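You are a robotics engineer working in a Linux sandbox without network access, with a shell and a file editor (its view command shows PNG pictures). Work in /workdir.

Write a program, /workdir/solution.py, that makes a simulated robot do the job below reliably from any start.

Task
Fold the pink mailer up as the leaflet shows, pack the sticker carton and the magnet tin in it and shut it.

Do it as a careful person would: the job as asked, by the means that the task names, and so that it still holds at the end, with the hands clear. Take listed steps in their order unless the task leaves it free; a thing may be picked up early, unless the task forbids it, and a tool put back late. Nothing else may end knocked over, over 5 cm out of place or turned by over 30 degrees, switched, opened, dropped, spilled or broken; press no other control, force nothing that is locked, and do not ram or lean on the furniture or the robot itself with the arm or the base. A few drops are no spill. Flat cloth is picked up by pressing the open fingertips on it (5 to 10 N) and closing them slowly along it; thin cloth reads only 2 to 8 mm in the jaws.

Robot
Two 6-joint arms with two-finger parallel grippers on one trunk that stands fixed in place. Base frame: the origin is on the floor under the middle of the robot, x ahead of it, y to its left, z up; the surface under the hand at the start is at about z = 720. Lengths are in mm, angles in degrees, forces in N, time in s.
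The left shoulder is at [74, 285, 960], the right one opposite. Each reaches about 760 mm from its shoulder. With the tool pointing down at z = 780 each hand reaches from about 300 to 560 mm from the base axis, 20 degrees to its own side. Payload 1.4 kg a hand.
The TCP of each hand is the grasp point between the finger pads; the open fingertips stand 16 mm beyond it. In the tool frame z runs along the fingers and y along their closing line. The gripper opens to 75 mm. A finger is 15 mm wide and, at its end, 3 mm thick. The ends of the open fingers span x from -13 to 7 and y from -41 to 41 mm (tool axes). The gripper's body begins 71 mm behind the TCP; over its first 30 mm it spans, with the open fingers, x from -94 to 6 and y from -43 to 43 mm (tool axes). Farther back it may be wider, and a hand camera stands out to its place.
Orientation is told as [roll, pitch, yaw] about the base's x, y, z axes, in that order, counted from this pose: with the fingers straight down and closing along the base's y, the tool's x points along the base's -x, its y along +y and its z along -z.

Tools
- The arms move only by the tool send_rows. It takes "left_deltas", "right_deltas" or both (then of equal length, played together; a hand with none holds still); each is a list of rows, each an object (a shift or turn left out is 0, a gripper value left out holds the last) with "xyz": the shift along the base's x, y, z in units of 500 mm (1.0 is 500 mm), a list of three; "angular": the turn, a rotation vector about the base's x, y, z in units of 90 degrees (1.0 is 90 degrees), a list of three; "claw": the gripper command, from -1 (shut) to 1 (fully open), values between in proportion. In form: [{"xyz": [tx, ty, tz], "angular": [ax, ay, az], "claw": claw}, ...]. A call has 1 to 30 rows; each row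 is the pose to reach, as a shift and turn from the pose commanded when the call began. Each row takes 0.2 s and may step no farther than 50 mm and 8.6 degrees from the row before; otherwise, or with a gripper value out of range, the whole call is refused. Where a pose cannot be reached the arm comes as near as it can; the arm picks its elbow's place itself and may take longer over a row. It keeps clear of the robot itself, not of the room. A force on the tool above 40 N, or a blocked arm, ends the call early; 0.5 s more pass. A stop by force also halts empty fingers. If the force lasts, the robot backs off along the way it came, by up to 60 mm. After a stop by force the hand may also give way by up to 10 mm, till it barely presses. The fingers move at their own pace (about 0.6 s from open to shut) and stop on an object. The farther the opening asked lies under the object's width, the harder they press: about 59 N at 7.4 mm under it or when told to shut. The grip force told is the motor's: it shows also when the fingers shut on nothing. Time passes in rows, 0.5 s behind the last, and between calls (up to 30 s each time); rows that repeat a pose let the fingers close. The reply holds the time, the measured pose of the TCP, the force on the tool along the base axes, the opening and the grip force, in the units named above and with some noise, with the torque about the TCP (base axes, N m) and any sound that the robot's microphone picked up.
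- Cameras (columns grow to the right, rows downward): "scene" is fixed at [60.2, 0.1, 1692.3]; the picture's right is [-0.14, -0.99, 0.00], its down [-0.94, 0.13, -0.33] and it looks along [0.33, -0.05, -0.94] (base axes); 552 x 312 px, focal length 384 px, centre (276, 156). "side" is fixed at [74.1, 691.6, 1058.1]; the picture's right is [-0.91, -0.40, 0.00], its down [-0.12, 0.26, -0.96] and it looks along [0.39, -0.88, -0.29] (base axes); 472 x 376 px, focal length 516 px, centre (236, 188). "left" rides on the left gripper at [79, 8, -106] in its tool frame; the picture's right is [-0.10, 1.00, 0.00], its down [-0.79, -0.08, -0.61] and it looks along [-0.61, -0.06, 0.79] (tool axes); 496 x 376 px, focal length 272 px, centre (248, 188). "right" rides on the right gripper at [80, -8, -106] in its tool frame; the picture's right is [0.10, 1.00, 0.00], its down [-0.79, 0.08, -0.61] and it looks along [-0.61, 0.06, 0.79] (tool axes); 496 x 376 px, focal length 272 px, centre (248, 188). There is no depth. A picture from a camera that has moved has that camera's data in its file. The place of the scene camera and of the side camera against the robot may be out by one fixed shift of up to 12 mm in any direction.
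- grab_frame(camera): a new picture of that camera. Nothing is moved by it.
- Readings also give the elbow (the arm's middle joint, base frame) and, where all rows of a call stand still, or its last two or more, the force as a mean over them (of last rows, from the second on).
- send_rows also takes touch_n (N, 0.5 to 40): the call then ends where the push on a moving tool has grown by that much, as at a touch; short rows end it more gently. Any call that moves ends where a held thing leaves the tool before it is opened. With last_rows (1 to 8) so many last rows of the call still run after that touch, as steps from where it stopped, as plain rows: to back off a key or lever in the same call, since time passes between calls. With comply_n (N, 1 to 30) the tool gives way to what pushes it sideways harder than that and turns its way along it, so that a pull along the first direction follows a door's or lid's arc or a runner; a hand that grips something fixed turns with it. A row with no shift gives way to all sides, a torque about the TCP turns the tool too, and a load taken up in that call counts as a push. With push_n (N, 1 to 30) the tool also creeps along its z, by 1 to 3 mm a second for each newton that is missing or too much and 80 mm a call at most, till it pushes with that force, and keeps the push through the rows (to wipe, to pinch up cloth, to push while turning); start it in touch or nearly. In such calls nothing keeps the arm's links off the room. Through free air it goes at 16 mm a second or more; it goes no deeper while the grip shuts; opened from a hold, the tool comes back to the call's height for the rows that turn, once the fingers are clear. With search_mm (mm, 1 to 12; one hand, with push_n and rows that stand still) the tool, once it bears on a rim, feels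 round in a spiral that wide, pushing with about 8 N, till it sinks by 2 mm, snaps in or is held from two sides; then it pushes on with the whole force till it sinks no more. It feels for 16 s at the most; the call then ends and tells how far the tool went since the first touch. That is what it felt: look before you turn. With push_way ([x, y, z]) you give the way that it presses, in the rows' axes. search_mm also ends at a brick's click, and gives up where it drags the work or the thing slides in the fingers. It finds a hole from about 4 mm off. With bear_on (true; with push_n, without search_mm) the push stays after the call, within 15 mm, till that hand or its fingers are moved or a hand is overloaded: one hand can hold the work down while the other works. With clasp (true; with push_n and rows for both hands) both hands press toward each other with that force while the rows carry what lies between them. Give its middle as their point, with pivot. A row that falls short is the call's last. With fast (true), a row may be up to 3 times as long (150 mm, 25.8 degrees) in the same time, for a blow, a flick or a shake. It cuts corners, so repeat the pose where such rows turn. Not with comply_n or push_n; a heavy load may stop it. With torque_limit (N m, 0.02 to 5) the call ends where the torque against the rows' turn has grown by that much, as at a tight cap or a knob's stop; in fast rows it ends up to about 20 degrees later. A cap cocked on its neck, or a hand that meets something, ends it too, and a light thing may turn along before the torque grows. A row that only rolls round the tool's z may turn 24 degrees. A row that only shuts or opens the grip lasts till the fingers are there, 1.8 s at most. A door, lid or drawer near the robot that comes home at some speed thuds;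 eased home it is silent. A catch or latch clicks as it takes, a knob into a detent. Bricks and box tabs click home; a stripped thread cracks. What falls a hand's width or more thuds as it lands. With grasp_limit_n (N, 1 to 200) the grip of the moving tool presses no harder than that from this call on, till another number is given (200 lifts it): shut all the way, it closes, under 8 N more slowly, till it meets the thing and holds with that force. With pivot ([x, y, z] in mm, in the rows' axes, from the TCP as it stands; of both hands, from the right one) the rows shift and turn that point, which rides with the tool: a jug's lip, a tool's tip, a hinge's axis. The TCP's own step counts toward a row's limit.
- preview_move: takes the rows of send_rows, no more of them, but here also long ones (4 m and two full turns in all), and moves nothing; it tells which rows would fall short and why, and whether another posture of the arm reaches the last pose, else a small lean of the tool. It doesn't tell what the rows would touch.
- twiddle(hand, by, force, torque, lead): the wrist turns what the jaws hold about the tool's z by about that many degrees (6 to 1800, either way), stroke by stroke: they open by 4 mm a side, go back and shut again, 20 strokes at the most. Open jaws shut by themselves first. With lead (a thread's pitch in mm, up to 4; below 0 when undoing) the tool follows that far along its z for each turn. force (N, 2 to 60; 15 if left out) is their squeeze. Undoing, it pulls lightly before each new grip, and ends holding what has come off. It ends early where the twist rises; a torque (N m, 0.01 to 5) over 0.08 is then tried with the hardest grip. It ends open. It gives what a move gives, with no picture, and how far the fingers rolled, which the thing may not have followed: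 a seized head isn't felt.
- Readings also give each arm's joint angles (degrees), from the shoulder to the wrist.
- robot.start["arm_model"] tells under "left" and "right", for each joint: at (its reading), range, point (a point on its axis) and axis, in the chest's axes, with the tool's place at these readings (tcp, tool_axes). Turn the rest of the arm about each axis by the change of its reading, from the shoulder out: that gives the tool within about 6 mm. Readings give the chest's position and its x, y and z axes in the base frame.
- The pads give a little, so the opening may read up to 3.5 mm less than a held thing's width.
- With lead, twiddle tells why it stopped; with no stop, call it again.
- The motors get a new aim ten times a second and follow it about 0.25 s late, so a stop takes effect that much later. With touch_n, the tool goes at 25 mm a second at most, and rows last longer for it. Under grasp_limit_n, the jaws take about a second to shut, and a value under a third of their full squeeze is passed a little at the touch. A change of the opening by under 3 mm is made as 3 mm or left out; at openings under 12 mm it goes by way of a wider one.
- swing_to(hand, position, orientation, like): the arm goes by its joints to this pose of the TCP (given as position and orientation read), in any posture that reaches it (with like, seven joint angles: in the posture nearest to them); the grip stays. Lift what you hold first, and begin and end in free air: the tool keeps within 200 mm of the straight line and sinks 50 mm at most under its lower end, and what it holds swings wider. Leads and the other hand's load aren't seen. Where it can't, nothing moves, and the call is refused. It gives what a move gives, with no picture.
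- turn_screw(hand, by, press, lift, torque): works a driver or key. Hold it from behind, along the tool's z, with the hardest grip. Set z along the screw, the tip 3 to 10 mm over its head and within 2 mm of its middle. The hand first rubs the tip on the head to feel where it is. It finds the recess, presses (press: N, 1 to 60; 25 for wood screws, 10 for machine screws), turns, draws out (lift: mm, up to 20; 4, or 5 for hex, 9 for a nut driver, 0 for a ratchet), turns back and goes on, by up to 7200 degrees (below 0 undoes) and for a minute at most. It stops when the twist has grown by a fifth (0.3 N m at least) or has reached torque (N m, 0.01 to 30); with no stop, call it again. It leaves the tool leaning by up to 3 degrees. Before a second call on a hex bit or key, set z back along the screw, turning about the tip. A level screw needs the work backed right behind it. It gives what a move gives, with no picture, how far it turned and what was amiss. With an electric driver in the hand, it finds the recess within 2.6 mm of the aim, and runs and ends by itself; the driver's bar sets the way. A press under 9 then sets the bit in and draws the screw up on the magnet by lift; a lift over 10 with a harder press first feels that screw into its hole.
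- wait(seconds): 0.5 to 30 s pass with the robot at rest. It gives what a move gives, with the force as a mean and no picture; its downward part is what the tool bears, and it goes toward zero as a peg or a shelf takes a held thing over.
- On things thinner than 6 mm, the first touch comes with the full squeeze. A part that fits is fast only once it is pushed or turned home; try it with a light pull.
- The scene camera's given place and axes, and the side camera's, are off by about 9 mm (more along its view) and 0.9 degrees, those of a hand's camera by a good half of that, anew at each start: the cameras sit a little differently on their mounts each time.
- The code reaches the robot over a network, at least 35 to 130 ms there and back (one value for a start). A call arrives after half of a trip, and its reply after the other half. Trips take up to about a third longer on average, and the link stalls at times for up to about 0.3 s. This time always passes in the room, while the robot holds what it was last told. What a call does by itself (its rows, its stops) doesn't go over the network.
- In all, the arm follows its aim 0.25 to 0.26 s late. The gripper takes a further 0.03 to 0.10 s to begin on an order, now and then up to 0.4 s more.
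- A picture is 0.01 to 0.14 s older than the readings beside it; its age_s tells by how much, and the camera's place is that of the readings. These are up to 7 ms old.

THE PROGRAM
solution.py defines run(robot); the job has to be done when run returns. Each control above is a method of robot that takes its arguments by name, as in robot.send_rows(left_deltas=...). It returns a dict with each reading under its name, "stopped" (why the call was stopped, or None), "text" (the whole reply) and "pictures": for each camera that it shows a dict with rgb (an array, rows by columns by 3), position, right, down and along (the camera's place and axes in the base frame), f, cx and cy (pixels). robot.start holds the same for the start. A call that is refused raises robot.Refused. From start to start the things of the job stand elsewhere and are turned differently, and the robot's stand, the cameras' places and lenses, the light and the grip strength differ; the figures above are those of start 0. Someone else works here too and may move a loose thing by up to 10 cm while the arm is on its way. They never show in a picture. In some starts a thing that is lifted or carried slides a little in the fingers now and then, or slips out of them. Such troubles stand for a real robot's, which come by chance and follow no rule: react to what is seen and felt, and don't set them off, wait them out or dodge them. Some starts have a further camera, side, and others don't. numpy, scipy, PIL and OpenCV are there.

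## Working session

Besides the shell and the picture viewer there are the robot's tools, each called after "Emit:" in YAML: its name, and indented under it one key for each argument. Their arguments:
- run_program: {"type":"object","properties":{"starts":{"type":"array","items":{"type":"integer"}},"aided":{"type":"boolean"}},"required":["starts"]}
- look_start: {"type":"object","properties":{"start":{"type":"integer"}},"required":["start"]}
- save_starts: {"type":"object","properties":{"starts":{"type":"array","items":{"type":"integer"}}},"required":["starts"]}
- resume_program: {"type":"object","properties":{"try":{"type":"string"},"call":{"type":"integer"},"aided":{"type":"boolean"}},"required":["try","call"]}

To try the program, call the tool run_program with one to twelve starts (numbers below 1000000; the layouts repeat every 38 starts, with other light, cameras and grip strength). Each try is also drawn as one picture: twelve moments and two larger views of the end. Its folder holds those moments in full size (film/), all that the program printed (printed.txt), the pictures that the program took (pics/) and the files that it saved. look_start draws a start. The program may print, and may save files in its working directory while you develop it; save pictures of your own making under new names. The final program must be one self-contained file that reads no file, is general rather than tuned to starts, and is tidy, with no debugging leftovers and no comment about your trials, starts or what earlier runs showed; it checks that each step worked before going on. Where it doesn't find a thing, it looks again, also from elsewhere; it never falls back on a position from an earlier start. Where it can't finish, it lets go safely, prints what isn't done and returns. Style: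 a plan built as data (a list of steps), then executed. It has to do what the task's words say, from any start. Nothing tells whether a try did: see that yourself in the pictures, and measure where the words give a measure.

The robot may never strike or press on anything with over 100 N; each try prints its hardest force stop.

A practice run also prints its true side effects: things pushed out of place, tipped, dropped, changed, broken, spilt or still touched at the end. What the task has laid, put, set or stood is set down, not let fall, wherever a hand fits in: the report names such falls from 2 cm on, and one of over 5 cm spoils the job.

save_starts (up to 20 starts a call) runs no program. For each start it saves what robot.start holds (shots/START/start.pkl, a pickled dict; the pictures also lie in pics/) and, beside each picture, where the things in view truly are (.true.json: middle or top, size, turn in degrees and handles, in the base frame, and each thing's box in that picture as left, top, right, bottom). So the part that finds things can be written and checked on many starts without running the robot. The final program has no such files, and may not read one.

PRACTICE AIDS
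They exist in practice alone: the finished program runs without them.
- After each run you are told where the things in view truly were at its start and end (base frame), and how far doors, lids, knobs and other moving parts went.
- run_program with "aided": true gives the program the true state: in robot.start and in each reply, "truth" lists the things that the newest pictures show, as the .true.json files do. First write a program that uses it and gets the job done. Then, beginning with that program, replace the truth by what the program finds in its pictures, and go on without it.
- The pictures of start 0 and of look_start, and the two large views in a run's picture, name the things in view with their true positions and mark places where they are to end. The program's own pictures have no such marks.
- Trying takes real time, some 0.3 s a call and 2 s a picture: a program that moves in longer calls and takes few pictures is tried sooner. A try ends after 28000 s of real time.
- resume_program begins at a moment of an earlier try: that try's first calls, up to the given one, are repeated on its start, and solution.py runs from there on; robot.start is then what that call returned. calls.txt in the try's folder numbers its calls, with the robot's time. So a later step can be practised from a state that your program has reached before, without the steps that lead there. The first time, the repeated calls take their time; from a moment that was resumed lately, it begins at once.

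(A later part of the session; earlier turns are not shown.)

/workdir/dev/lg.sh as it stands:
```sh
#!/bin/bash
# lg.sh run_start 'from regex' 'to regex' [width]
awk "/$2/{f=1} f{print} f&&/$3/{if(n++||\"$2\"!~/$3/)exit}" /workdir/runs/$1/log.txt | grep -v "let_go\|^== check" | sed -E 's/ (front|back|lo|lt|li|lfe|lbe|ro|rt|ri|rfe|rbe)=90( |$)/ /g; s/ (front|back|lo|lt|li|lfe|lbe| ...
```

```bash
cd /workdir; grep -n "####\|^STEP" runs/067_start28/log.txt | tail -12 | cut -c1-250; dev/lg.sh 067_start28 '#### fold and lock the right side try 1' '#### fold and lock the right side try 3' 170
```

```text
115:STEP 3 @94 raise the front wall: ok x1 (416,-46,3) err(-0,0,1) front=93 lfe=-41 rfe=-40 
117:#### raise the back wall try 1
162:STEP 4 @181 raise the back wall: ok x1 (416,-45,3) err(0,0,1) front=89 back=87 lid=-37 tuck=12 lfe=-41 lbe=-39 rfe=-41 rbe=-41 
164:#### fold the right ears in try 1
184:STEP 5 @240 fold the right ears in: ok x1 (409,3,-90) err(0,2,0) front=85 back=82 lid=-38 tuck=13 lfe=-41 lbe=-40 rfe=85 rbe=76 
186:#### fold the left ears in try 1
198:STEP 6 @276 fold the left ears in: ok x1 (409,2,-90) err(1,1,0) front=84 back=74 lid=-38 tuck=13 lfe=86 lbe=81 rfe=85 rbe=76 
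200:#### fold and lock the right side try 1
255:#### fold and lock the right side try 2
303:#### fold and lock the right side try 3
348:#### fold and lock the right side try 4
395:STEP 7 @298 fold and lock the right side: FAILED x4 (421,-5,-98) err(-1,-0,1) front=92 back=87 lid=-40 tuck=16 lfe=86 lbe=81 rt=75[82] ri=45[33] rfe=85 rbe=85 
#### fold and lock the right side try 1
300 reach l(-93,25,14.9) w26 F(0,0,-1)
302 hold_ear l(-91,28,14.5) w2.2 g59 F(-1,0,-1) | lbe=84 yaw=-93
303 hold_ear l(-88,24,-0.4) w2.5 g59 F(-2,0,-19) | lbe=87 
[306] LOOK 0.87 n 475 0s (409,0,-93) err(0,0,1) front=85 lid=-39 tuck=16 lfe=86 lbe=81[87] rfe=84 rbe=76
308 reach r(227,1,13.2) w0 F(0,0,-2)
310 set_down r(229,0,-2.8) w0 F(0,0,-3)
311 peel r(215,0,-0.2) w0 F(-7,0,0)
312 peel r(212,0,16.3) w0 F(-8,0,1) | rt=8 ri=8
313 peel r(204,0,31.5) w0 F(-7,0,0) | rt=17 ri=18
314 peel r(196,0,41.6) w0 F(-6,0,-2) | ri=30
315 peel r(224,-1,47.2) w0 F(0,0,0) | rt=3 ri=10
[318] LOOK 0.87 n 493 0s (408,1,-93) err(-1,1,1) front=85 lid=-39 tuck=15 lfe=86 lbe=81[87] rt=-8[3] ri=19[10] rfe=84 rbe=76
320 reach r(234,2,11.6) w0 F(-1,0,-1)
322 slip_under r(207,-1,-1.0) w0 F(-2,0,-1)
323 start_side r(175,-1,48.7) w0 F(-2,0,2) | ro=10 rt=27 ri=29
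324 follow r(132,-1,89.0) w0 F(0,0,1) | ro=-0 rt=22 ri=10
325 follow r(117,2,80.5) w30 F(-1,0,0)
326 follow r(102,0,69.2) w55 F(-1,0,-1)
327 follow r(89,-3,54.5) w68 F(-1,0,-1)
328 follow r(79,1,49.4) w68 F(-1,0,0) | rbe=80
329 follow r(76,0,43.0) w62 F(0,0,0)
330 follow r(74,-1,38.1) w54 F(0,0,1) | rbe=83
331 follow r(72,4,38.7) w48 F(-1,0,-2) | rbe=85
332 follow r(72,0,27.4) w42 F(0,0,-1) | rbe=87 rfe=87
333 follow r(76,1,20.6) w34 F(0,0,-1) | rbe=89 rfe=89
334 roll_inner_wall r(83,-5,9.1) w34 F(0,0,0) | rbe=85 rfe=85
335 roll_inner_wall r(87,-3,11.0) w34 F(0,0,2)
336 ease l(-90,22,1.4) w2.2 g59 F(0,0,-8)
337 grip r(88,-3,10.9) w4 F(0,0,2) | rbe=93 rfe=93
338 seat_tabs r(89,-1,13.3) w14 F(0,0,2) | rbe=87 rfe=86
339 grip r(90,-2,14.5) w2.8 g14 F(0,0,1) | rbe=91 rfe=91 x=410
340 seat_tabs r(90,-4,12.5) w2.8 g14 F(0,0,-13)
341 seat_tabs r(92,-4,9.1) w2.8 g15 F(0,0,-20) | front=87 lbe=88 rbe=89 rfe=89
342 seat_tabs r(91,-8,-0.6) w2.8 g15 F(1,-1,-21) | front=92 yaw=-95
343 seat_tabs r(92,-1,12.9) w15 F(0,0,2) | rbe=85 rfe=84
344 grip r(91,-1,13.0) w2.8 g20 F(0,0,2) | rbe=89 rfe=88
345 seat_tabs r(91,-2,11.1) w2.8 g20 F(0,0,-12)
346 seat_tabs r(90,-4,9.7) w2.8 g20 F(0,0,-20)
347 seat_tabs r(91,-6,2.1) w2.8 g21 F(1,-1,-23) | back=92
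348 seat_tabs r(92,-1,12.8) w13 F(0,0,2) | rbe=85 rfe=85
349 grip r(91,-1,13.6) w2.5 g30 F(0,0,2) | rbe=88 rfe=88
350 seat_tabs r(91,-2,11.4) w2.5 g30 F(0,0,-12)
351 seat_tabs r(91,-3,10.3) w2.5 g30 F(0,0,-21)
352 seat_tabs r(91,-6,0.1) w2.8 g17 F(1,-1,-21)
353 withdraw r(90,-1,3.9) w2.8 g17 F(0,0,-1)
354 grip r(90,-2,3.4) w20 F(0,0,-1) | rbe=85 rfe=85
355 withdraw r(93,-20,64.1) w20 F(0,0,1)
356 go r(386,-95,210.3) w20 F(0,0,-1) | lid=-40
357 withdraw l(-89,24,2.5) w2.2 g58 F(0,0,-1) | y=-1
358 grip l(-89,25,2.7) w24 F(0,0,-1) | lbe=82 back=88
359 withdraw l(-88,-2,74.3) w24 F(0,0,0)
[364] LOOK 0.86 n 874 1s (411,0,-94) err(1,1,1) front=92 back=88 lid=-40 tuck=15 lfe=85 lbe=81 rt=14[22] ri=21[10] rfe=85 rbe=85
[369] LOOK 0.85 n 865 1s (410,0,-94) err(0,1,1) front=92 back=88 lid=-40 tuck=15 lfe=85 lbe=81 rt=12[22] ri=22[10] rfe=85 rbe=85
#### fold and lock the right side try 2
372 reach l(-95,21,7.3) w27 F(0,0,-1)
373 settle l(-95,23,4.8) w27 F(0,0,-1) | back=86
374 hold_ear l(-92,26,8.5) w2.2 g59 F(0,0,-1) | y=-3
375 hold_ear l(-89,23,-1.3) w2.5 g59 F(-2,0,-19) | lbe=85 x=412
[377] LOOK 0.85 n 464 0s (411,-3,-96) err(-1,1,0) front=92 lid=-41 tuck=16 lfe=86 lbe=81 rt=11[22] ri=23[10] rfe=84 rbe=84
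379 reach r(234,2,11.0) w0 F(-1,0,-1)
381 slip_under r(204,-2,-1.1) w0 F(-1,0,0)
382 start_side r(170,-1,54.0) w0 F(0,0,1) | ro=14 rt=39 ri=18
383 follow r(140,-1,81.7) w0 F(-1,0,0) | ro=19 rt=56 ri=27
384 follow r(117,0,81.4) w30 F(-3,0,-1) | ro=10 rt=78 ri=29
385 follow r(99,0,71.4) w55 F(-1,0,-2) | ro=3 rt=103
386 follow r(88,-1,57.3) w68 F(-1,0,-2) | ro=0 rt=125 ri=27
387 follow r(82,0,48.5) w68 F(-2,0,-2) | rbe=96 rt=136 rfe=96
388 follow r(76,0,41.4) w62 F(-1,0,-1) | rbe=101 ro=2 rt=140 ri=25 rfe=101
389 follow r(71,-1,39.1) w54 F(0,0,1) | rbe=99 ri=23 rfe=99
390 follow r(72,-1,37.5) w48 F(0,0,-1) | rbe=93 ro=4 rt=134 rfe=93
391 follow r(73,0,30.5) w42 F(0,0,-2) | rbe=95 rt=136 rfe=95
392 follow r(73,0,22.0) w34 F(0,1,-4) | rbe=101 ro=1 rt=144 rfe=101
393 roll_inner_wall r(73,-1,15.9) w34 F(1,0,-3) | rbe=104 rt=148 rfe=104
394 roll_inner_wall r(79,1,16.8) w34 F(1,0,-1) | front=91
395 ease l(-91,22,0.8) w2.2 g60 F(0,0,-9)
396 grip r(88,1,16.5) w3.9 g3 F(0,0,-1) | rbe=96 ro=3 rt=86 ri=11 rfe=95 y=-5
397 seat_tabs r(90,0,15.6) w14 F(0,0,1) | rbe=88 rfe=88
398 grip r(90,-1,15.2) w2.5 g27 F(0,0,1) | rbe=92 rfe=92
399 seat_tabs r(92,-3,13.1) w2.5 g27 F(0,0,-13)
400 seat_tabs r(92,-4,12.0) w2.5 g27 F(0,0,-21)
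401 seat_tabs r(93,-7,-0.7) w3.1 g12 F(1,-1,-21) | front=92 rbe=89 rfe=89
402 seat_tabs r(91,-2,12.9) w14 F(0,0,2) | rbe=85 rfe=85
403 grip r(91,-1,13.6) w2.5 g18 F(0,0,2)
404 seat_tabs r(92,-2,11.6) w2.5 g19 F(0,0,-12)
405 seat_tabs r(91,-3,10.3) w2.8 g19 F(0,0,-20)
406 seat_tabs r(92,-6,1.7) w2.8 g20 F(1,-1,-22)
407 seat_tabs r(92,-2,13.0) w14 F(0,0,2) | rbe=85 rfe=86
408 grip r(92,-2,13.2) w2.5 g32 F(0,0,2)
409 seat_tabs r(92,-3,11.4) w2.5 g32 F(0,0,-12)
410 seat_tabs r(92,-4,10.2) w2.5 g32 F(0,0,-21)
411 seat_tabs r(92,-7,0.7) w2.8 g19 F(1,-1,-22)
412 withdraw r(91,-2,4.6) w2.8 g19 F(0,0,-1)
413 grip r(91,-3,3.7) w20 F(0,0,-1) | rbe=85 rfe=86
414 withdraw r(94,-20,63.4) w20 F(0,0,2)
415 go r(387,-84,208.4) w20 F(0,0,1) | lid=-42 lw=-2
416 withdraw l(-90,24,2.5) w2.2 g59 F(0,0,-1)
417 grip l(-89,23,2.3) w24 F(0,0,-1) | lbe=82 back=88
418 withdraw l(-91,-3,75.0) w24 F(0,0,1)
[423] LOOK 0.77 n 809 1s (414,-5,-95) err(1,1,1) front=92 back=88 lid=-41 tuck=16 lfe=85 lbe=81 rt=60[85] ri=30[11] rfe=86 rbe=85
[428] LOOK 0.79 n 831 1s (413,-6,-95) err(0,0,1) front=92 back=88 lid=-41 tuck=15 lfe=85 lbe=81 ro=5 rt=60[85] ri=35[11] rfe=85 rbe=84
#### fold and lock the right side try 3
```

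```bash
cd /workdir; for s in 1 5 14 33 19 20 10; do echo "--- $s"; grep -h "peel r\|peel l\|slip_under\|start_side\|follow " runs/067_start$s/log.txt | awk '/peel/{f=1} f{print}' | head -60 | grep -A6 "slip_under" | cut -c1-90 | grep -v "^--" | sed -E 's/^ +[0-9]+ //' | head -14 | grep -v "w55\|w68"; done
```

```text
--- 1
slip_under r(210,2,0.5) w0 F(-4,0,-2) | 
start_side r(173,0,53.1) w0 F(-1,-0,1) | rt=12 ri=19 ro=24
follow r(138,-2,80.7) w0 F(-1,0,1) | rt=10 ri=16 ro=55
follow r(116,2,80.5) w30 F(-2,0,-0) | ro=75 rbe=88
slip_under l(-210,-0,1.2) w0 F(3,0,-2) | 
start_side l(-173,-1,52.2) w0 F(2,-0,1) | lt=13 lo=22 li=24
follow l(-138,-1,81.7) w0 F(2,0,0) | lt=10 lo=54 li=19 lbe=87
follow l(-116,2,81.4) w30 F(2,0,-1) | lo=74 lbe=88 lfe=88
--- 5
slip_under r(208,-2,-1.4) w0 F(-2,0,-1) | 
start_side r(172,-0,53.8) w0 F(-1,-0,1) | ro=25 rt=13 ri=25
follow r(138,-2,81.8) w0 F(-2,0,0) | ro=54 rt=11 ri=22
follow r(116,1,81.2) w30 F(-2,0,-0) | ro=74 rbe=88
slip_under l(-214,0,0.0) w0 F(4,0,-2) | 
start_side l(-171,-0,51.2) w0 F(0,-1,2) | lo=26 lt=10 li=16
follow l(-137,-2,81.5) w0 F(-0,-0,2) | lo=56 lt=8 li=14 lbe=86
follow l(-116,2,82.3) w30 F(1,-0,0) | lo=76 lfe=88 lbe=88
--- 14
slip_under r(208,3,0.1) w0 F(-3,-0,-2) | 
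start_side r(172,1,53.5) w0 F(-1,-0,0) | ri=15 ro=24 rt=16
follow r(138,-1,79.7) w0 F(-1,-0,1) | ri=13 ro=52 rt=14
follow r(117,0,79.2) w30 F(-2,0,-0) | ro=73 rbe=88
slip_under l(-207,-2,-2.2) w0 F(1,0,-0) | 
start_side l(-172,-0,53.3) w0 F(1,-0,1) | li=20 lt=14 lo=25
follow l(-138,-0,80.5) w0 F(1,-0,1) | li=18 lo=52 lbe=85
follow l(-117,2,79.6) w30 F(2,-0,-0) | lt=13 lo=70 lbe=87
--- 33
slip_under r(207,1,0.8) w0 F(-2,0,-1) | 
start_side r(172,0,52.5) w0 F(-1,-0,1) | ri=18 rt=16 ro=22 yaw=-94
follow r(137,-0,82.4) w0 F(-1,0,1) | ri=15 rt=13 ro=53 rbe=88
follow r(116,3,81.4) w30 F(-2,-0,-0) | ro=73
slip_under l(-207,-2,-1.3) w0 F(1,1,-0) | 
start_side l(-172,-0,51.6) w0 F(1,-0,1) | lo=23 lt=13 li=26
follow l(-137,-2,82.5) w0 F(1,0,1) | lbe=86 lo=53 lt=11 li=22
follow l(-117,2,81.3) w30 F(2,0,-0) | lbe=88 lo=71
--- 19
slip_under r(206,-1,-0.6) w0 F(-1,0,-0) | 
start_side r(171,0,53.9) w0 F(-1,-0,1) | ro=24 ri=21 rt=15
follow r(138,-1,82.1) w0 F(-2,0,1) | ro=53 ri=18 rt=13
follow r(116,1,82.4) w30 F(-3,0,-1) | ro=72
slip_under l(-204,-2,-1.7) w0 F(-0,0,0) | 
start_side l(-171,0,52.9) w0 F(1,-0,1) | li=27 lt=12 lo=21
follow l(-138,-1,81.9) w0 F(1,-0,1) | lo=48 lbe=86
follow l(-117,1,82.4) w30 F(2,0,-1) | lo=66 lbe=88
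--- 20
slip_under r(209,5,1.9) w0 F(-4,-0,-3) | 
start_side r(172,0,53.5) w0 F(-1,-0,1) | rt=13 ro=24 ri=17
follow r(138,-1,80.6) w0 F(-1,0,1) | rt=11 ro=53 ri=14
follow r(115,1,80.5) w30 F(-1,-0,0) | rbe=88 ro=74
slip_under l(-207,-3,-1.6) w0 F(1,0,-0) | 
start_side l(-172,-1,51.7) w0 F(1,-0,1) | lt=12 lo=24 li=28
follow l(-138,-1,81.8) w0 F(2,0,0) | lo=51 lbe=85
follow l(-117,1,79.6) w30 F(2,1,-1) | lo=69 lbe=87
--- 10
slip_under r(207,2,0.8) w0 F(-2,-0,-1) | 
start_side r(172,0,53.0) w0 F(-1,-0,1) | ri=18 rt=15 ro=23
follow r(138,-2,79.3) w0 F(-1,-0,1) | ri=15 rt=12 ro=52 rbe=87
follow r(116,2,82.7) w30 F(-1,-0,-0) | ro=73
slip_under l(-206,-1,-1.4) w0 F(1,0,-0) | 
start_side l(-171,-0,53.0) w0 F(1,-0,1) | li=24 lo=24 lt=14
follow l(-137,-2,83.0) w0 F(1,0,0) | lo=51 lbe=87
follow l(-116,3,80.9) w30 F(1,-0,-0) | lfe=87 lo=69
```

```bash
cd /workdir; dev/lg.sh 067_start20 '#### shut the lid try 1' 'STEP 14' 150 | grep -v "^[0-9]* \(go\|settle\)" | head -110
```

```text
#### shut the lid try 1
707 reach l(-38,-56,42.4) w36 F(0,0,-2)
709 grip l(-39,-56,38.8) w2.6 g60 F(0,0,-2) | x=414 Cx=428 Tx=425 Ty=-29 Tz=732
710 take_front l(-50,-36,41.5) w2.6 g60 F(0,0,0) | x=412 y=-4 yaw=-116 Cx=433 Cy=5 Tx=406 Ty=-41
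714 withdraw l(-39,-54,39.6) w2.6 g60 F(0,0,0)
715 grip l(-40,-55,39.6) w36 F(0,0,0)
716 withdraw l(-53,-54,95.0) w36 F(0,0,1)
[721] LOOK 0.62 n 489 1s (414,-10,-116) err(2,-6,0) lid=-30 tuck=65 lw=90 rw=91
723 reach l(-91,5,77.7) w0 F(2,0,-1)
726 set_down l(-93,1,51.9) w0 F(0,0,-21)
[729] LOOK 0.60 n 250 1s (413,-9,-115) err(1,-5,1) front=91 lid=-30 tuck=65 lw=90 rw=90
731 reach r(-1,88,138.5) w75 F(0,0,-1)
733 shut_lid r(-2,45,152.1) w75 F(1,-1,1) | lid=-14
734 shut_lid r(-1,7,155.5) w75 F(1,-1,1) | lid=5
735 shut_lid r(0,-26,150.6) w75 F(0,-2,0) | lid=26
736 shut_lid r(-1,-53,131.8) w75 F(0,-2,-2) | lid=49
737 shut_lid r(-1,-49,118.7) w50 F(0,0,-1) | lid=54
738 shut_lid r(0,-43,108.5) w36 F(0,1,-2) | lid=57 tuck=81
739 follow r(1,-35,106.7) w36 F(-1,3,-3) | tuck=94
742 follow r(1,-26,103.0) w36 F(-1,4,-3) | tuck=112
744 follow r(-1,-29,90.0) w36 F(-1,4,-2) | lid=64 tuck=116
745 follow r(-1,-32,77.1) w36 F(-1,4,-2) | lid=72
746 shut_lid r(4,-52,84.0) w62 F(0,-1,-1) | lid=75 tuck=101
747 withdraw l(-135,-5,95.2) w0 F(-2,-1,3) | lid=79 tuck=99 x=429 y=50 tilt=12 Cx=446 Cy=57 Cz=754 Tx=416 Ty=12 Tz=743
748 shut_lid r(-1,-54,82.6) w62 F(0,-1,-3)
749 shut_lid r(-3,-55,76.7) w62 F(-1,0,-5) | lid=86 tuck=94
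750 shut_lid r(-3,-54,69.8) w62 F(-1,0,-6) | lid=92 tuck=88
751 shut_lid r(-2,-53,68.2) w62 F(-1,-1,-13)
752 shut_lid r(1,-54,64.7) w62 F(0,-1,-22)
753 withdraw r(38,-56,143.8) w62 F(1,0,2) | x=424 y=52 Cx=441 Cy=59 Tx=412 Tz=746
[758] LOOK 0.24 n 123 1s (379,81,-116) err(24,-7,-6) back=82[91] lid=35[91] tuck=100[88] lw=90 rw=90
#### shut the lid try 2
762 reach r(41,-55,40.7) w36 F(0,0,-1)
764 grip r(39,-57,39.7) w0 F(0,0,-1)
765 take_front r(109,10,37.5) w0 F(0,0,1)
767 withdraw r(40,-58,38.3) w0 F(0,0,0)
768 grip r(40,-58,38.4) w36 F(0,0,0)
769 withdraw r(53,-56,93.2) w36 F(0,0,2)
[774] LOOK 0.29 n 163 1s (378,98,-116) err(33,-7,-7) front=82[90] back=77[91] lid=44[91] tuck=93[88] lt=90[86] lw=90 rw=90
777 reach r(42,-63,40.0) w36 F(0,0,-1)
780 grip r(41,-62,35.5) w0 F(0,0,0)
781 take_front r(125,14,36.7) w0 F(0,0,1)
784 withdraw r(41,-61,38.7) w0 F(0,0,0)
785 grip r(41,-61,38.9) w36 F(0,0,0)
786 withdraw r(54,-66,92.4) w36 F(0,0,2)
[791] LOOK 0.23 n 119 1s (376,107,-116) err(27,-5,-7) front=84[90] back=76[91] lid=42[91] tuck=98[88] lt=90[83] li=90[96] lw=90 rw=89
794 reach r(40,-62,40.8) w36 F(0,0,-1)
796 grip r(38,-62,38.1) w0 F(0,0,-1)
797 take_front r(131,20,38.2) w0 F(0,0,0)
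798 withdraw r(40,-61,38.5) w0 F(0,0,0)
799 grip r(40,-62,38.4) w36 F(0,0,0)
800 withdraw r(53,-65,93.1) w36 F(0,0,1)
[805] LOOK 0.22 n 112 1s (373,105,-117) err(25,-7,-8) front=85[90] back=75[91] lid=40[91] tuck=94[89] lt=90[82] li=90[98] lw=90 rw=89
PRINT Trying to shut the lid: the mailer does not follow the hand
[817] LOOK 0.16 n 77 1s (312,219,-79) err(-1,-94,-1) front=87 back=75[91] lid=74[91] tuck=67[89] lt=90[78] li=90[101] lw=90 rw=89
#### shut the lid try 3
821 reach l(-43,-58,53.4) w35 F(2,3,-26)
[822] stopped: stopped in row 1 (left hand): the force on the tool passed its limit at 58 N 
827 grip l(-39,-58,38.5) w0 F(1,0,-1)
828 take_front l(176,28,41.5) w0 F(0,0,-1) | yaw=-76 Tx=357
830 withdraw l(-40,-59,39.7) w0 F(0,0,0)
831 grip l(-40,-59,39.5) w36 F(0,0,0)
832 withdraw l(-51,-60,95.3) w36 F(0,0,1)
[837] LOOK 0.00 n 2 1s (452,135,-103) err(133,-178,-27) front=87 back=74[90] lid=70[92] tuck=65[88] lt=90[78] li=90[101] lw=90 rw=89
840 reach l(-39,-56,41.4) w36 F(0,0,-1)
842 grip l(-40,-59,38.0) w0 F(0,0,-1)
843 take_front l(99,-57,41.1) w0 F(0,0,0)
845 withdraw l(-41,-58,40.6) w0 F(0,0,-1)
846 grip l(-40,-58,40.3) w36 F(0,0,0)
847 withdraw l(-53,-60,94.6) w36 F(0,0,2)
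[852] LOOK 0.01 n 3 1s (463,131,-104) err(144,-182,-28) front=87 back=72[90] lid=62[92] tuck=63[88] lt=90[78] li=90[101] lw=90 rw=89
855 reach l(-39,-58,41.7) w36 F(0,0,-1)
857 grip l(-40,-60,38.2) w0 F(0,0,-1)
858 take_front l(98,-69,41.8) w0 F(0,0,0)
860 withdraw l(-40,-59,38.5) w0 F(0,0,0)
861 grip l(-40,-60,38.4) w36 F(0,0,0)
862 withdraw l(-52,-63,94.1) w36 F(0,0,2)
[867] LOOK 0.01 n 8 1s (454,135,-99) err(135,-178,-23) front=87 back=72[90] lid=53[92] tuck=66[88] lt=90[78] li=90[101] lw=90 rw=89
PRINT Trying to shut the lid: the mailer does not follow the hand
[878] LOOK 0.56 n 256 1s (314,308,-75) err(-5,-5,1) front=96[90] back=82[90] lid=71[92] tuck=71[88] lt=90[78] li=90[101] lw=90 rw=89
#### shut the lid try 4
882 reach l(-44,-47,56.1) w36 F(0,0,-22)
[883] stopped: stopped in row 1 (left hand): the force on the tool passed its limit at 42 N 
[887] stopped: stopped in row 1 (left hand): the force on the tool passed its limit at 46 N 
890 grip l(-49,-58,59.2) w0 F(0,0,1)
891 take_front l(246,-8,56.5) w0 F(3,0,-7) | x=440 y=55 yaw=-72 Cx=436 Cy=72 Tx=481 Ty=12
895 withdraw l(-49,-63,58.2) w0 F(0,0,-1)
896 grip l(-49,-75,64.1) w36 F(0,1,-4) | x=450 Cx=446 Tx=490
897 withdraw l(-51,-44,112.3) w36 F(0,0,0)
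[902] LOOK 0.62 n 470 1s (450,43,-73) err(0,-3,0) front=89 back=91 lid=72[92] tuck=81[88] lt=90[78] li=90[101] lw=90 rw=90
905 reach l(-42,-56,54.1) w36 F(2,1,-8)
909 grip l(-38,-51,50.4) w1.7 g60 F(6,3,-28) | x=457 Cx=448 Tx=492
910 take_front l(-30,-62,53.4) w1.7 g61 F(1,0,-6) | x=422 y=-1 yaw=-113 Cx=434 Cy=18 Tx=428 Ty=-56
914 withdraw l(-47,-50,54.0) w1.7 g60 F(0,0,-1)
915 grip l(-47,-50,53.9) w36 F(0,0,-1)
916 withdraw l(-52,-56,106.1) w36 F(0,0,1)
[921] LOOK 0.63 n 470 1s (419,-3,-114) err(-3,-2,0) front=89 back=91 lid=82[92] tuck=88 lt=90[78] li=90[101] lw=90 rw=91
923 reach l(-89,4,77.1) w0 F(1,0,-1)
925 set_down l(-94,2,52.7) w0 F(0,0,-21)
[928] LOOK 0.71 n 271 0s (419,-4,-114) err(-3,-3,0) front=89 back=91 lid=84[92] tuck=86 lt=90[78] li=90[101] lw=92 rw=91
930 reach r(1,-77,94.6) w75 F(0,0,-1)
932 shut_lid r(7,-79,82.6) w75 F(0,0,1)
933 shut_lid r(7,-77,93.5) w75 F(0,0,2)
934 shut_lid r(6,-73,108.1) w75 F(0,0,2)
935 shut_lid r(6,-66,119.3) w75 F(1,0,2)
936 shut_lid r(6,-55,110.6) w50 F(0,0,1)
937 shut_lid r(7,-41,102.1) w36 F(0,0,0)
938 follow r(1,-30,106.5) w36 F(0,0,1)
939 follow r(-3,-24,105.2) w36 F(0,1,-1)
941 follow r(1,-28,87.1) w36 F(0,0,0)
```

```bash
cd /workdir; for s in 1 5 14 33 20; do grep "LOOK" runs/067_start$s/log.txt | tail -1 | sed -E 's/ (lo|lt|li|lfe|lbe|ro|rt|ri|rfe|rbe)=90//g' | cut -c1-150; done; dev/lg.sh 067_start1 '#### shut the lid try 1' 'STEP 14' 150 | grep -v "^[0-9]* \(go\|settle\)" | tail -19; dev/lg.sh 067_start19 '#### shut the lid try 1' '#### shut the lid try 2' 150 | grep -v "^[0-9]* \(go\|settle\)" | tail -22
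```

```text
[683] LOOK share 0.73 n 573 0s (412,-10,-115) err(0,-3,0) front=89 back=91 lid=89 tuck=84 lw=94[86] rw=90
[687] LOOK share 0.73 n 575 1s (410,-11,-114) err(-1,3,-0) front=89 back=90 lid=84[91] tuck=85[86] lw=92[86] rw=91
[784] LOOK share 0.69 n 591 1s (407,-8,-116) err(-2,-4,-1) front=90 back=92 lid=88 tuck=79[88] lw=90 rw=89
[689] LOOK share 0.64 n 531 1s (409,-10,-116) err(-0,-2,0) front=89 back=90 lid=84[92] tuck=75[88] lw=94 rw=91
[957] LOOK share 0.78 n 615 0s (419,-7,-114) err(-3,-6,-1) front=89 back=91 lid=91 tuck=88[78][101] lw=92 rw=91
656 shut_lid r(1,10,155.7) w75 F(1,-1,1) | lid=4
657 shut_lid r(0,-26,150.4) w75 F(0,-2,0) | lid=26
658 shut_lid r(0,-53,133.4) w75 F(-1,-2,-2) | lid=48
659 shut_lid r(0,-51,117.6) w51 F(0,0,-1) | lid=55
660 shut_lid r(1,-42,107.5) w36 F(0,1,-1) | lid=58 tuck=81
661 follow r(2,-34,105.1) w36 F(-1,2,-2) | tuck=96
664 follow r(2,-26,102.1) w36 F(-2,4,-3) | tuck=112
667 follow r(-1,-28,91.6) w36 F(-1,4,-2) | lid=63 tuck=117
670 follow r(-1,-31,76.8) w36 F(-1,3,-2) | lid=73
671 shut_lid r(2,-50,84.2) w62 F(0,-1,-1) | lid=74 tuck=101
672 withdraw l(-138,-7,101.8) w0 F(-1,0,1)
673 shut_lid r(1,-52,80.6) w62 F(0,-1,-3) | lid=77
674 shut_lid r(2,-53,72.6) w62 F(-1,-1,-3) | lid=83 tuck=96
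675 shut_lid r(2,-53,64.8) w61 F(-1,-1,-5) | lid=89 tuck=90
676 shut_lid r(5,-53,59.5) w61 F(0,-1,-10) | lid=91 tuck=88
677 shut_lid r(7,-55,57.1) w61 F(1,-1,-19)
678 withdraw r(43,-58,136.7) w61 F(0,0,2)
[683] LOOK 0.73 n 573 0s (412,-10,-115) err(0,-3,0) front=89 back=91 lid=89 tuck=84 lw=94 ri=90[86] rw=90
STEP 14 @628 shut the lid: ok x1 (412,-10,-115) err(0,-3,0) front=89 back=91 lid=89 tuck=84 lw=94 ri=90[86] rw=90 
[693] LOOK 0.77 n 337 0s (412,-17,-116) err(5,-4,0) front=92 lid=-30 tuck=60 lw=93 rw=91
695 reach r(-1,87,138.5) w75 F(0,0,-1)
697 shut_lid r(-2,44,153.8) w75 F(0,0,1) | lid=-17
698 shut_lid r(-1,8,158.2) w75 F(0,-1,0) | lid=2
699 shut_lid r(0,-28,152.6) w75 F(0,-1,-1) | lid=24
700 shut_lid r(-1,-53,134.8) w75 F(-1,-2,-3) | lid=44
701 shut_lid r(0,-48,118.3) w50 F(0,0,-1) | lid=50 tuck=62
702 shut_lid r(0,-45,107.1) w36 F(0,1,-1) | lid=56 tuck=84
703 follow r(0,-29,109.3) w36 F(-1,2,-3) | x=421 y=-20 Cx=441 Cy=-4 Tx=408 Ty=-50
705 follow r(-1,-23,101.3) w36 F(-1,2,-2) | lid=59 x=430 y=-23 Cx=450 Cy=-7 Tx=417 Ty=-53
706 follow r(-3,-27,90.4) w36 F(0,1,-2) | lid=65 x=433 Cx=453 Tx=420
709 follow r(1,-31,80.7) w36 F(1,0,-1) | lid=71 tuck=79 Ty=-57
712 shut_lid r(4,-53,84.7) w62 F(0,-1,-1) | lid=75 tuck=64 x=427 y=-23 Cx=447 Tx=413 Ty=-55
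713 withdraw l(-155,-23,50.1) w0 F(-1,0,0)
714 shut_lid r(4,-55,79.7) w61 F(0,-1,-3) | lid=78
715 shut_lid r(3,-56,71.4) w61 F(-1,-1,-3) | lid=83
716 shut_lid r(4,-55,66.9) w61 F(-2,0,-6) | lid=86 tuck=54
717 shut_lid r(5,-55,64.0) w61 F(-1,-1,-13) | tuck=46
718 shut_lid r(10,-56,59.5) w61 F(-1,-1,-22) | lid=87 tuck=36
719 withdraw r(42,-59,139.8) w61 F(0,0,1) | lid=53 tuck=50 x=424 Cx=445 Tx=411
[724] LOOK 0.76 n 517 1s (425,-24,-116) err(1,0,1) front=87 back=92 lid=52 tuck=50 lw=92 rw=91
#### shut the lid try 2
```

```bash
cd /workdir; dev/lg.sh 067_start10 '#### fold and lock the left side try 1' '#### fold and lock the left side try 3' 150 | grep -v "^[0-9]* \(go\|settle\)" | tail -62; cat dev/off.py | head -60
```

```text
405 follow l(-79,0,52.7) w68 F(4,1,-4) | li=32 lt=25
406 follow l(-72,1,43.4) w62 F(1,0,-2) | lt=52
407 follow l(-72,2,40.0) w53 F(0,0,-1) | lt=67
408 follow l(-72,1,35.9) w48 F(0,0,-2) | lt=81
409 follow l(-73,1,29.8) w42 F(0,0,-3) | lt=97
410 follow l(-79,1,23.5) w34 F(1,0,-5) | li=43 lt=99
411 roll_inner_wall l(-80,0,16.4) w32 F(0,0,-3) | li=54 lo=89
412 roll_inner_wall l(-82,2,15.4) w32 F(-1,0,0)
413 ease r(30,-11,3.1) w0 F(0,0,-9)
[414] stopped: stopped in row 1 (right hand): the force on the tool passed its limit at 40 N 
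416 grip l(-89,0,15.9) w8.6 g40 F(0,0,0) | li=104 back=89 lt=77 y=2
417 seat_tabs l(-90,0,15.6) w14 F(0,0,0) | li=101
418 grip l(-91,-1,15.0) w9.1 g21 F(0,0,1) | lt=79 y=4
419 seat_tabs l(-92,-2,12.4) w9.1 g22 F(0,0,-13)
[420] ['heard: click, click']
420 seat_tabs l(-90,-4,10.9) w9.1 g21 F(0,0,-21)
421 withdraw l(-91,-2,14.3) w9.1 g22 F(0,0,-2)
422 grip l(-90,-1,14.2) w20 F(0,0,-2) | li=99
423 withdraw l(-90,-20,74.6) w20 F(0,0,1)
425 withdraw r(42,-31,80.0) w0 F(0,0,0)
[430] LOOK 0.75 n 729 1s (409,0,-93) err(0,-4,0) front=88 back=89 lid=-39 tuck=14 lo=89 lt=50[80] li=30[99] lfe=91 
[433] LOOK 0.76 n 713 1s (408,0,-93) err(-1,-4,0) front=88 back=89 lid=-40 tuck=14 lo=89 lt=59[80] li=45[99] lfe=83[90] 
#### fold and lock the left side try 2
436 reach r(32,-15,13.9) w0 F(0,0,-1)
440 set_down r(36,-19,-2.8) w0 F(-2,0,-26)
[442] LOOK 0.87 n 435 0s (407,0,-93) err(-2,-4,0) front=89 back=89 lid=-40 tuck=14 lo=89 lt=49[80] li=55[99] lfe=83[90] 
444 reach l(-79,1,62.6) w74 F(1,0,-1)
446 follow l(-73,-2,57.0) w74 F(1,0,0)
447 follow l(-73,-2,57.8) w75 F(0,0,1)
448 follow l(-73,-2,57.8) w75 F(0,0,1)
449 follow l(-74,-1,59.1) w75 F(0,-1,2)
450 follow l(-74,-1,49.1) w63 F(0,0,0)
451 follow l(-73,-4,38.4) w55 F(0,0,1)
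452 follow l(-74,2,34.9) w48 F(0,0,1)
453 follow l(-75,1,31.1) w42 F(0,0,0)
454 follow l(-80,1,22.7) w33 F(1,0,-2)
455 roll_inner_wall l(-82,-7,9.3) w33 F(0,0,0)
456 roll_inner_wall l(-88,-2,13.1) w33 F(0,0,1)
457 ease r(30,-13,3.1) w0 F(0,0,-9)
458 grip l(-91,-2,13.1) w8.6 g41 F(0,0,0) | lt=82
459 seat_tabs l(-92,-3,14.5) w14 F(0,0,1)
460 grip l(-92,-3,15.3) w8.9 g35 F(0,0,0)
461 seat_tabs l(-91,-4,12.7) w8.9 g35 F(0,0,-13)
462 seat_tabs l(-92,-5,11.1) w8.9 g35 F(0,0,-21)
463 seat_tabs l(-92,-8,4.8) w8.9 g35 F(0,0,-25)
464 seat_tabs l(-92,-4,12.5) w13 F(0,0,2) | li=96
465 grip l(-92,-4,12.6) w8.9 g30 F(0,0,2) | lt=84
466 seat_tabs l(-92,-5,10.3) w8.9 g31 F(0,0,-12)
467 seat_tabs l(-92,-5,9.2) w8.9 g30 F(0,0,-20)
468 seat_tabs l(-92,-9,1.9) w8.9 g31 F(-1,-1,-23)
469 seat_tabs l(-91,-3,13.3) w13 F(0,0,2)
470 grip l(-91,-3,13.1) w8.9 g30 F(0,0,2)
471 seat_tabs l(-92,-4,10.7) w8.9 g30 F(0,0,-12)
472 seat_tabs l(-92,-5,9.1) w8.9 g30 F(0,0,-20)
473 seat_tabs l(-92,-8,2.3) w8.9 g31 F(-1,-1,-23) | lt=86
474 withdraw l(-90,-4,7.2) w8.9 g30 F(0,0,-2)
475 grip l(-92,-5,5.6) w20 F(0,0,-1) | li=94
476 withdraw l(-95,-20,66.5) w20 F(0,0,1)
478 withdraw r(45,-33,76.7) w0 F(0,0,0)
[483] LOOK 0.78 n 735 1s (408,0,-93) err(-1,-4,0) front=89 back=89 lid=-41 tuck=14 lo=89 lt=60[85] li=44[94] lfe=92 
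[488] LOOK 0.77 n 730 1s (409,0,-93) err(0,-4,0) front=89 back=89 lid=-41 tuck=14 lo=89 lt=60[85] li=44[94] lfe=93 
#### fold and lock the left side try 3
import glob,sys,types,pickle
src=''.join(open(f).read() for f in sorted(glob.glob('/workdir/src/*.py')))
m=types.ModuleType('<run_path>'); exec(src,m.__dict__); sys.modules['<run_path>']=m; globals().update({k:v for k,v in m.__dict__.items() if not k.startswith('__')})
np.set_printoptions(suppress=True,linewidth=200,precision=1)
def load(p): return pickle.load(open('/workdir/runs/'+p,'rb'))[1]
def hand_pts(w,start=20):
    P=[]
    for z in np.arange(16-start,-61,-6.):
        x0,x1,t=[np.interp(-z,-FINGER[:,0],FINGER[:,k]) for k in (1,2,3)]
        for x in np.linspace(x0,x1,max(2,int((x1-x0)/10))):
            for s in (-1,1): P+=[(x,s*(w/2+t),z,0),(x,s*w/2,z,0)]
    for z in (-62,-71):
        for x in np.linspace(-94,6,9): P+=[(x,s*y,z,0) for s in(-1,1) for y in (0,20,43)]
    return np.vstack([P,HAND_BALLS])
def fine_card(mailer,skip=()):
    g=np.array([(x,y,CARD/2) for x in np.arange(-216,217,5.) for y in np.arange(-114,280,5.)]); p=panel_at(g[:,:2]).astype(int)-1
    g=np.vstack([g,RIM_POINT+CARD/2*UP]); p=np.concatenate([p,RIM_PANEL]); k=(p>=0)&~np.isin(p,[NAMES.index(n) for n in skip])
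    return placed(np.array(list(mailer.frames().values())),p[k],g[k]),p[k]
from scipy.spatial import cKDTree
class Card:
    def __init__(s,mailer,skip=()): pts,s.p=fine_card(mailer,skip); s.t=cKDTree(pts)
    def gap(s,pose,w,start=20):
        h=hand_pts(w,start); P=apply(pose,h[:,:3]); d,i=s.t.query(P); d=d-h[:,3]-1.3; k=d.argmin(); tb=(P[:,2]-h[:,3]).min()-TABLE_Z
        return (d[k],NAMES[s.p[i[k]]]) if d[k]<tb else (tb,'table')
def box_tool(place,s,tip,lean,pitch,roll=0):
    t=np.tan(np.radians([lean,pitch])); r=np.radians(roll)
    return place@tool_at(np.array(tip)*(s,1,1),(-s*t[0],t[1],-1),np.array([s*np.sin(r),-np.cos(r),0]))
```

```bash
cd /workdir; for s in 19 14 33; do echo "--- $s"; dev/lg.sh 067_start$s '#### fold the right ears in try 1' 'STEP 5' 150 | grep -v "^[0-9]* \(go\|settle\|take_front\|grip\)" | grep "fold_ear\|LOOK\|PRINT\|stop\|####" | tail -12; done
```

```text
--- 19
#### fold the right ears in try 1
[268] LOOK 0.86 n 905 1s (408,2,-89) err(0,-1,1) front=89 back=81 lid=-37 tuck=11 lfe=-43 lbe=-37 rfe=-43 rbe=-38
276 fold_ear r(57,43,16.0) w0 F(-1,2,0) | rfe=-35 rbe=162
277 fold_ear r(139,48,16.5) w0 F(0,0,0) | rbe=83
281 fold_ear r(56,-46,12.0) w0 F(-1,-1,0) | front=85 rfe=172
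282 fold_ear r(140,-46,12.3) w0 F(1,0,2) | rfe=88 rbe=71
[289] LOOK 0.84 n 897 1s (408,2,-90) err(0,-1,0) front=85 back=81 lid=-37 tuck=10 lfe=-44 lbe=-38 rfe=88 rbe=70
#### fold the right ears in try 2
298 fold_ear r(55,47,17.7) w0 F(1,0,2) | rbe=168
299 fold_ear r(139,49,15.1) w0 F(1,-1,0) | rbe=89
[306] LOOK 0.84 n 915 1s (408,2,-89) err(1,-1,1) front=84 back=82 lid=-37 tuck=11 lfe=-44 lbe=-38 rfe=88 rbe=89
--- 14
#### fold the right ears in try 1
[286] LOOK 0.84 n 937 0s (408,1,-90) err(2,-4,0) front=89 back=78 lid=-31 tuck=13 lfe=-39 lbe=-29 rfe=-36 rbe=-25[-30]
295 fold_ear r(57,44,14.2) w0 F(0,0,2) | rfe=-29 rbe=166
296 fold_ear r(140,49,13.9) w0 F(0,0,0) | rbe=86
300 fold_ear r(57,-44,10.7) w0 F(-1,-1,0) | front=84 rfe=165
301 fold_ear r(140,-45,10.6) w0 F(1,0,2) | rfe=85
[308] LOOK 0.82 n 887 1s (407,1,-90) err(1,-4,0) front=84 back=79 lid=-32 tuck=14 lfe=-38 lbe=-29 rfe=-1[85] rbe=86
#### fold the right ears in try 2
315 fold_ear r(57,-47,10.5) w0 F(-1,-1,0) | rfe=171
316 fold_ear r(140,-47,10.5) w0 F(1,0,1)
[323] LOOK 0.85 n 882 1s (407,1,-90) err(1,-4,0) front=84 back=79 lid=-32 tuck=15 lfe=-39 lbe=-29 rbe=86
--- 33
#### fold the right ears in try 1
[223] LOOK 0.78 n 790 1s (407,-1,-90) err(2,-4,0) front=88 back=82 lid=-36 tuck=16 lfe=-38 lbe=-39 rfe=-38 rbe=0[-40]
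233 fold_ear r(55,46,19.2) w0 F(0,2,0) | rfe=-20 front=81 rbe=-40
234 fold_ear r(140,48,15.2) w0 F(1,-1,0) | rfe=-29
238 fold_ear r(56,-45,12.2) w0 F(-1,-1,0) | rfe=168 front=83
239 fold_ear r(140,-46,12.4) w0 F(1,0,1) | rfe=86
[246] LOOK 0.82 n 877 1s (406,0,-90) err(1,-3,0) front=82 back=83 lid=-37 tuck=15 lfe=-38 lbe=-39 rfe=86 rbe=-40
#### fold the right ears in try 2
255 fold_ear r(55,45,17.7) w0 F(0,1,1) | rbe=165
256 fold_ear r(139,47,14.9) w0 F(1,-1,1) | rbe=86
[263] LOOK 0.79 n 814 1s (406,0,-90) err(1,-3,0) front=82 back=81 lid=-37 tuck=15 lfe=-38 lbe=-39 rfe=86 rbe=85
```

```bash
cd /workdir; dev/lg.sh 067_start14 '#### fold the tuck flap try 1' '#### fold the tuck flap try 2' 150 | tail -20; echo; dev/lg.sh 067_start5 '#### pack the carton try 1' 'STEP 12' 150 | tail -32; for s in 28 33; do echo "--- $s"; grep -B12 -A3 "not firmly" runs/067_start$s/log.txt | grep -v "^STEP" | head -14 | cut -c1-150; done
```

```text
552 hold_front l(-42,-57,35.5) w2.5 g54 F(-1,0,-13)
[555] LOOK 0.80 n 322 0s (421,30,-102) err(0,-4,1) front=91 back=91 lid=-28 tuck=12 lw=92 
557 reach r(54,115,187.1) w40 F(-1,0,-1)
560 grip r(51,114,181.9) w2.1 g54 F(0,0,0)
561 fold_tuck r(52,114,181.4) w2.1 g54 F(-1,1,-1) | tuck=28
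562 fold_tuck r(51,113,177.2) w2.1 g54 F(-2,2,-2) | lid=-33 tuck=46
563 fold_tuck r(51,114,169.3) w2.1 g54 F(-1,1,-1) | lid=-37 tuck=67
564 fold_tuck r(52,115,160.0) w2.1 g54 F(-2,2,-1) | back=89 lid=-41 tuck=86
565 fold_tuck r(51,116,148.9) w2.1 g54 F(-1,1,0) | lid=-45 tuck=107
566 fold_tuck r(51,119,137.0) w2.1 g54 F(-1,1,-1) | lid=-48 tuck=126
567 fold_tuck r(50,62,182.3) w2.1 g54 F(2,-1,1) | lid=-14 tuck=69
568 withdraw r(51,62,182.1) w2.1 g54 F(0,0,0)
569 grip r(51,62,182.2) w30 F(0,0,0) | lid=-22 tuck=67
570 withdraw r(101,38,199.2) w30 F(3,-3,2) | tuck=64
571 go r(428,-39,208.3) w30 F(0,0,1) | lid=-26
572 withdraw l(-41,-56,38.8) w2.5 g54 F(0,0,-1)
573 grip l(-41,-56,38.4) w30 F(0,0,-1)
574 withdraw l(-82,-57,77.3) w30 F(-1,0,1)
[579] LOOK 0.71 n 615 1s (424,31,-104) err(3,-3,-1) lid=-24 tuck=41[64] lw=90 
#### fold the tuck flap try 2

#### pack the carton try 1
[540] LOOK 0.70 n 643 1s (420,0,-103) err(5,0,0) lid=-30 tuck=56 li=90[86] lw=90 ri=90[86] rw=91
548 pick_up l(-381,-77,32.1) w75 F(0,1,-2)
550 pick_up l(-378,-75,0.4) w75 F(0,0,-1)
553 pick_up l(-379,-79,6.0) w47.6 g7 F(0,0,0)
554 carry l(-378,-80,84.1) w47.6 g7 F(0,0,2) | Cx=433 Cz=808
555 carry l(-20,3,87.8) w47.6 g7 F(0,0,1) | Cy=14 Cz=810
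556 settle l(-20,4,89.7) w47.6 g7 F(0,0,1) | Cz=812
557 carry l(-21,5,9.4) w47.6 g7 F(0,1,-2) | Cx=435 Cz=732
558 carry l(-21,5,9.6) w58 F(0,0,-2)
559 carry l(-22,3,89.1) w58 F(0,-1,3)
[564] LOOK 0.75 n 668 1s (418,4,-103) err(3,4,0) lid=-30 tuck=55 li=90[86] lw=91 ri=90[86] rw=91
#### pack the carton try 2
[574] LOOK 0.73 n 676 1s (418,4,-103) err(3,4,0) back=89 lid=-29 tuck=55 li=90[86] lw=90 ri=90[86] rw=92
581 pick_up l(-16,11,34.0) w60 F(0,0,-1)
583 pick_up l(-17,12,4.6) w60 F(0,0,-1)
586 pick_up l(-18,11,4.9) w47.6 g6 F(0,0,1)
587 carry l(-19,8,82.7) w47.6 g6 F(0,0,2) | Cx=432 Cy=18 Cz=809
588 carry l(-19,2,87.6) w47.6 g6 F(0,0,1) | Cx=426 Cz=815
589 settle l(-21,5,88.7) w47.6 g6 F(0,-1,1) | Cx=429
590 carry l(-22,6,7.7) w47.6 g6 F(0,0,-1) | Cx=431 Cy=20 Cz=735
591 carry l(-22,6,7.2) w58 F(0,0,-1) | Cz=731
592 carry l(-22,6,90.6) w58 F(0,0,1)
[597] LOOK 0.74 n 667 1s (420,0,-103) err(5,-1,0) lid=-30 tuck=55 li=90[86] lw=91 ri=90[86] rw=91
STEP 12 @535 pack the carton: ok x2 (420,0,-103) err(5,-1,0) lid=-30 tuck=55 li=90[86] lw=91 ri=90[86] rw=91 
--- 28
  44 carry l(108,455,6.1) w57 F(0,-0,-1) | Cz=728
  45 carry l(106,455,91.2) w57 F(-0,-0,2) | 
== checkpoint 49 step 2 put the tin out of the way t=63.7
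#### put the tin out of the way try 1
  55 pick_up r(-50,-220,30.4) w75 F(0,-0,-1) | 
  58 pick_up r(-50,-221,2.1) w75 F(0,-0,-2) | 
  61 pick_up r(-52,-221,2.6) w52.4 g7 F(-0,-0,1) | 
  62 carry r(-54,-221,13.9) w53 F(-0,0,2) | 
   [63] stopped: stopped in row 2 (right hand): the held thing left the tool; the commanded pose is now the measured one
  66 send l(-31,492,209.8) w57 F(-0,0,-0) | Tx=492
  66 carry r(-75,-236,15.6) w0 F(0,-0,-0) | 
PRINT Trying to put the tin out of the way: the tin is not firmly in the fingers
  67 let_go l(-31,492,209.7) w57 F(-0,0,0) | 
  68 let_go l(-31,492,209.8) w73 F(-0,0,-0) | 
--- 33
  569 carry l(-20,4,7.0) w47.3 g11 F(0,1,-2) | Cx=427 Cz=733
  570 carry l(-20,4,6.4) w58 F(0,1,-1) | Cz=731
  571 carry l(-21,2,89.5) w58 F(-0,-0,2) | 
[576] LOOK share 0.74 n 676 1s (414,1,-103) err(3,-2,-0) front=90 back=89 lid=-30 tuck=63 lo=90 lt=90 li=90 lfe=90 lbe=90 lw=93 ro=90 rt=90 ri=90 rfe=
== checkpoint 581 step 13 pack the tin t=876.4
#### pack the tin try 1
[586] LOOK share 0.75 n 690 1s (415,0,-103) err(4,-3,-0) front=90 back=89 lid=-30 tuck=63 lo=90 lt=90 li=90 lfe=90 lbe=90 lw=92 ro=90 rt=90 ri=90 rfe=
  592 pick_up r(355,158,32.3) w75 F(0,0,-2) | Tx=523 Ty=-425
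  593 settle r(356,156,27.8) w75 F(0,0,-1) | Tx=529 Ty=-433
  594 pick_up r(357,157,2.4) w75 F(0,0,-2) | 
  597 pick_up r(358,155,3.0) w0 F(0,0,-0) | 
PRINT Trying to pack the tin: the tin is not firmly in the fingers
  598 let_go l(-340,-210,209.0) w75 F(-0,0,-0) | 
  599 let_go l(-340,-209,209.0) w75 F(0,0,0) | 
```

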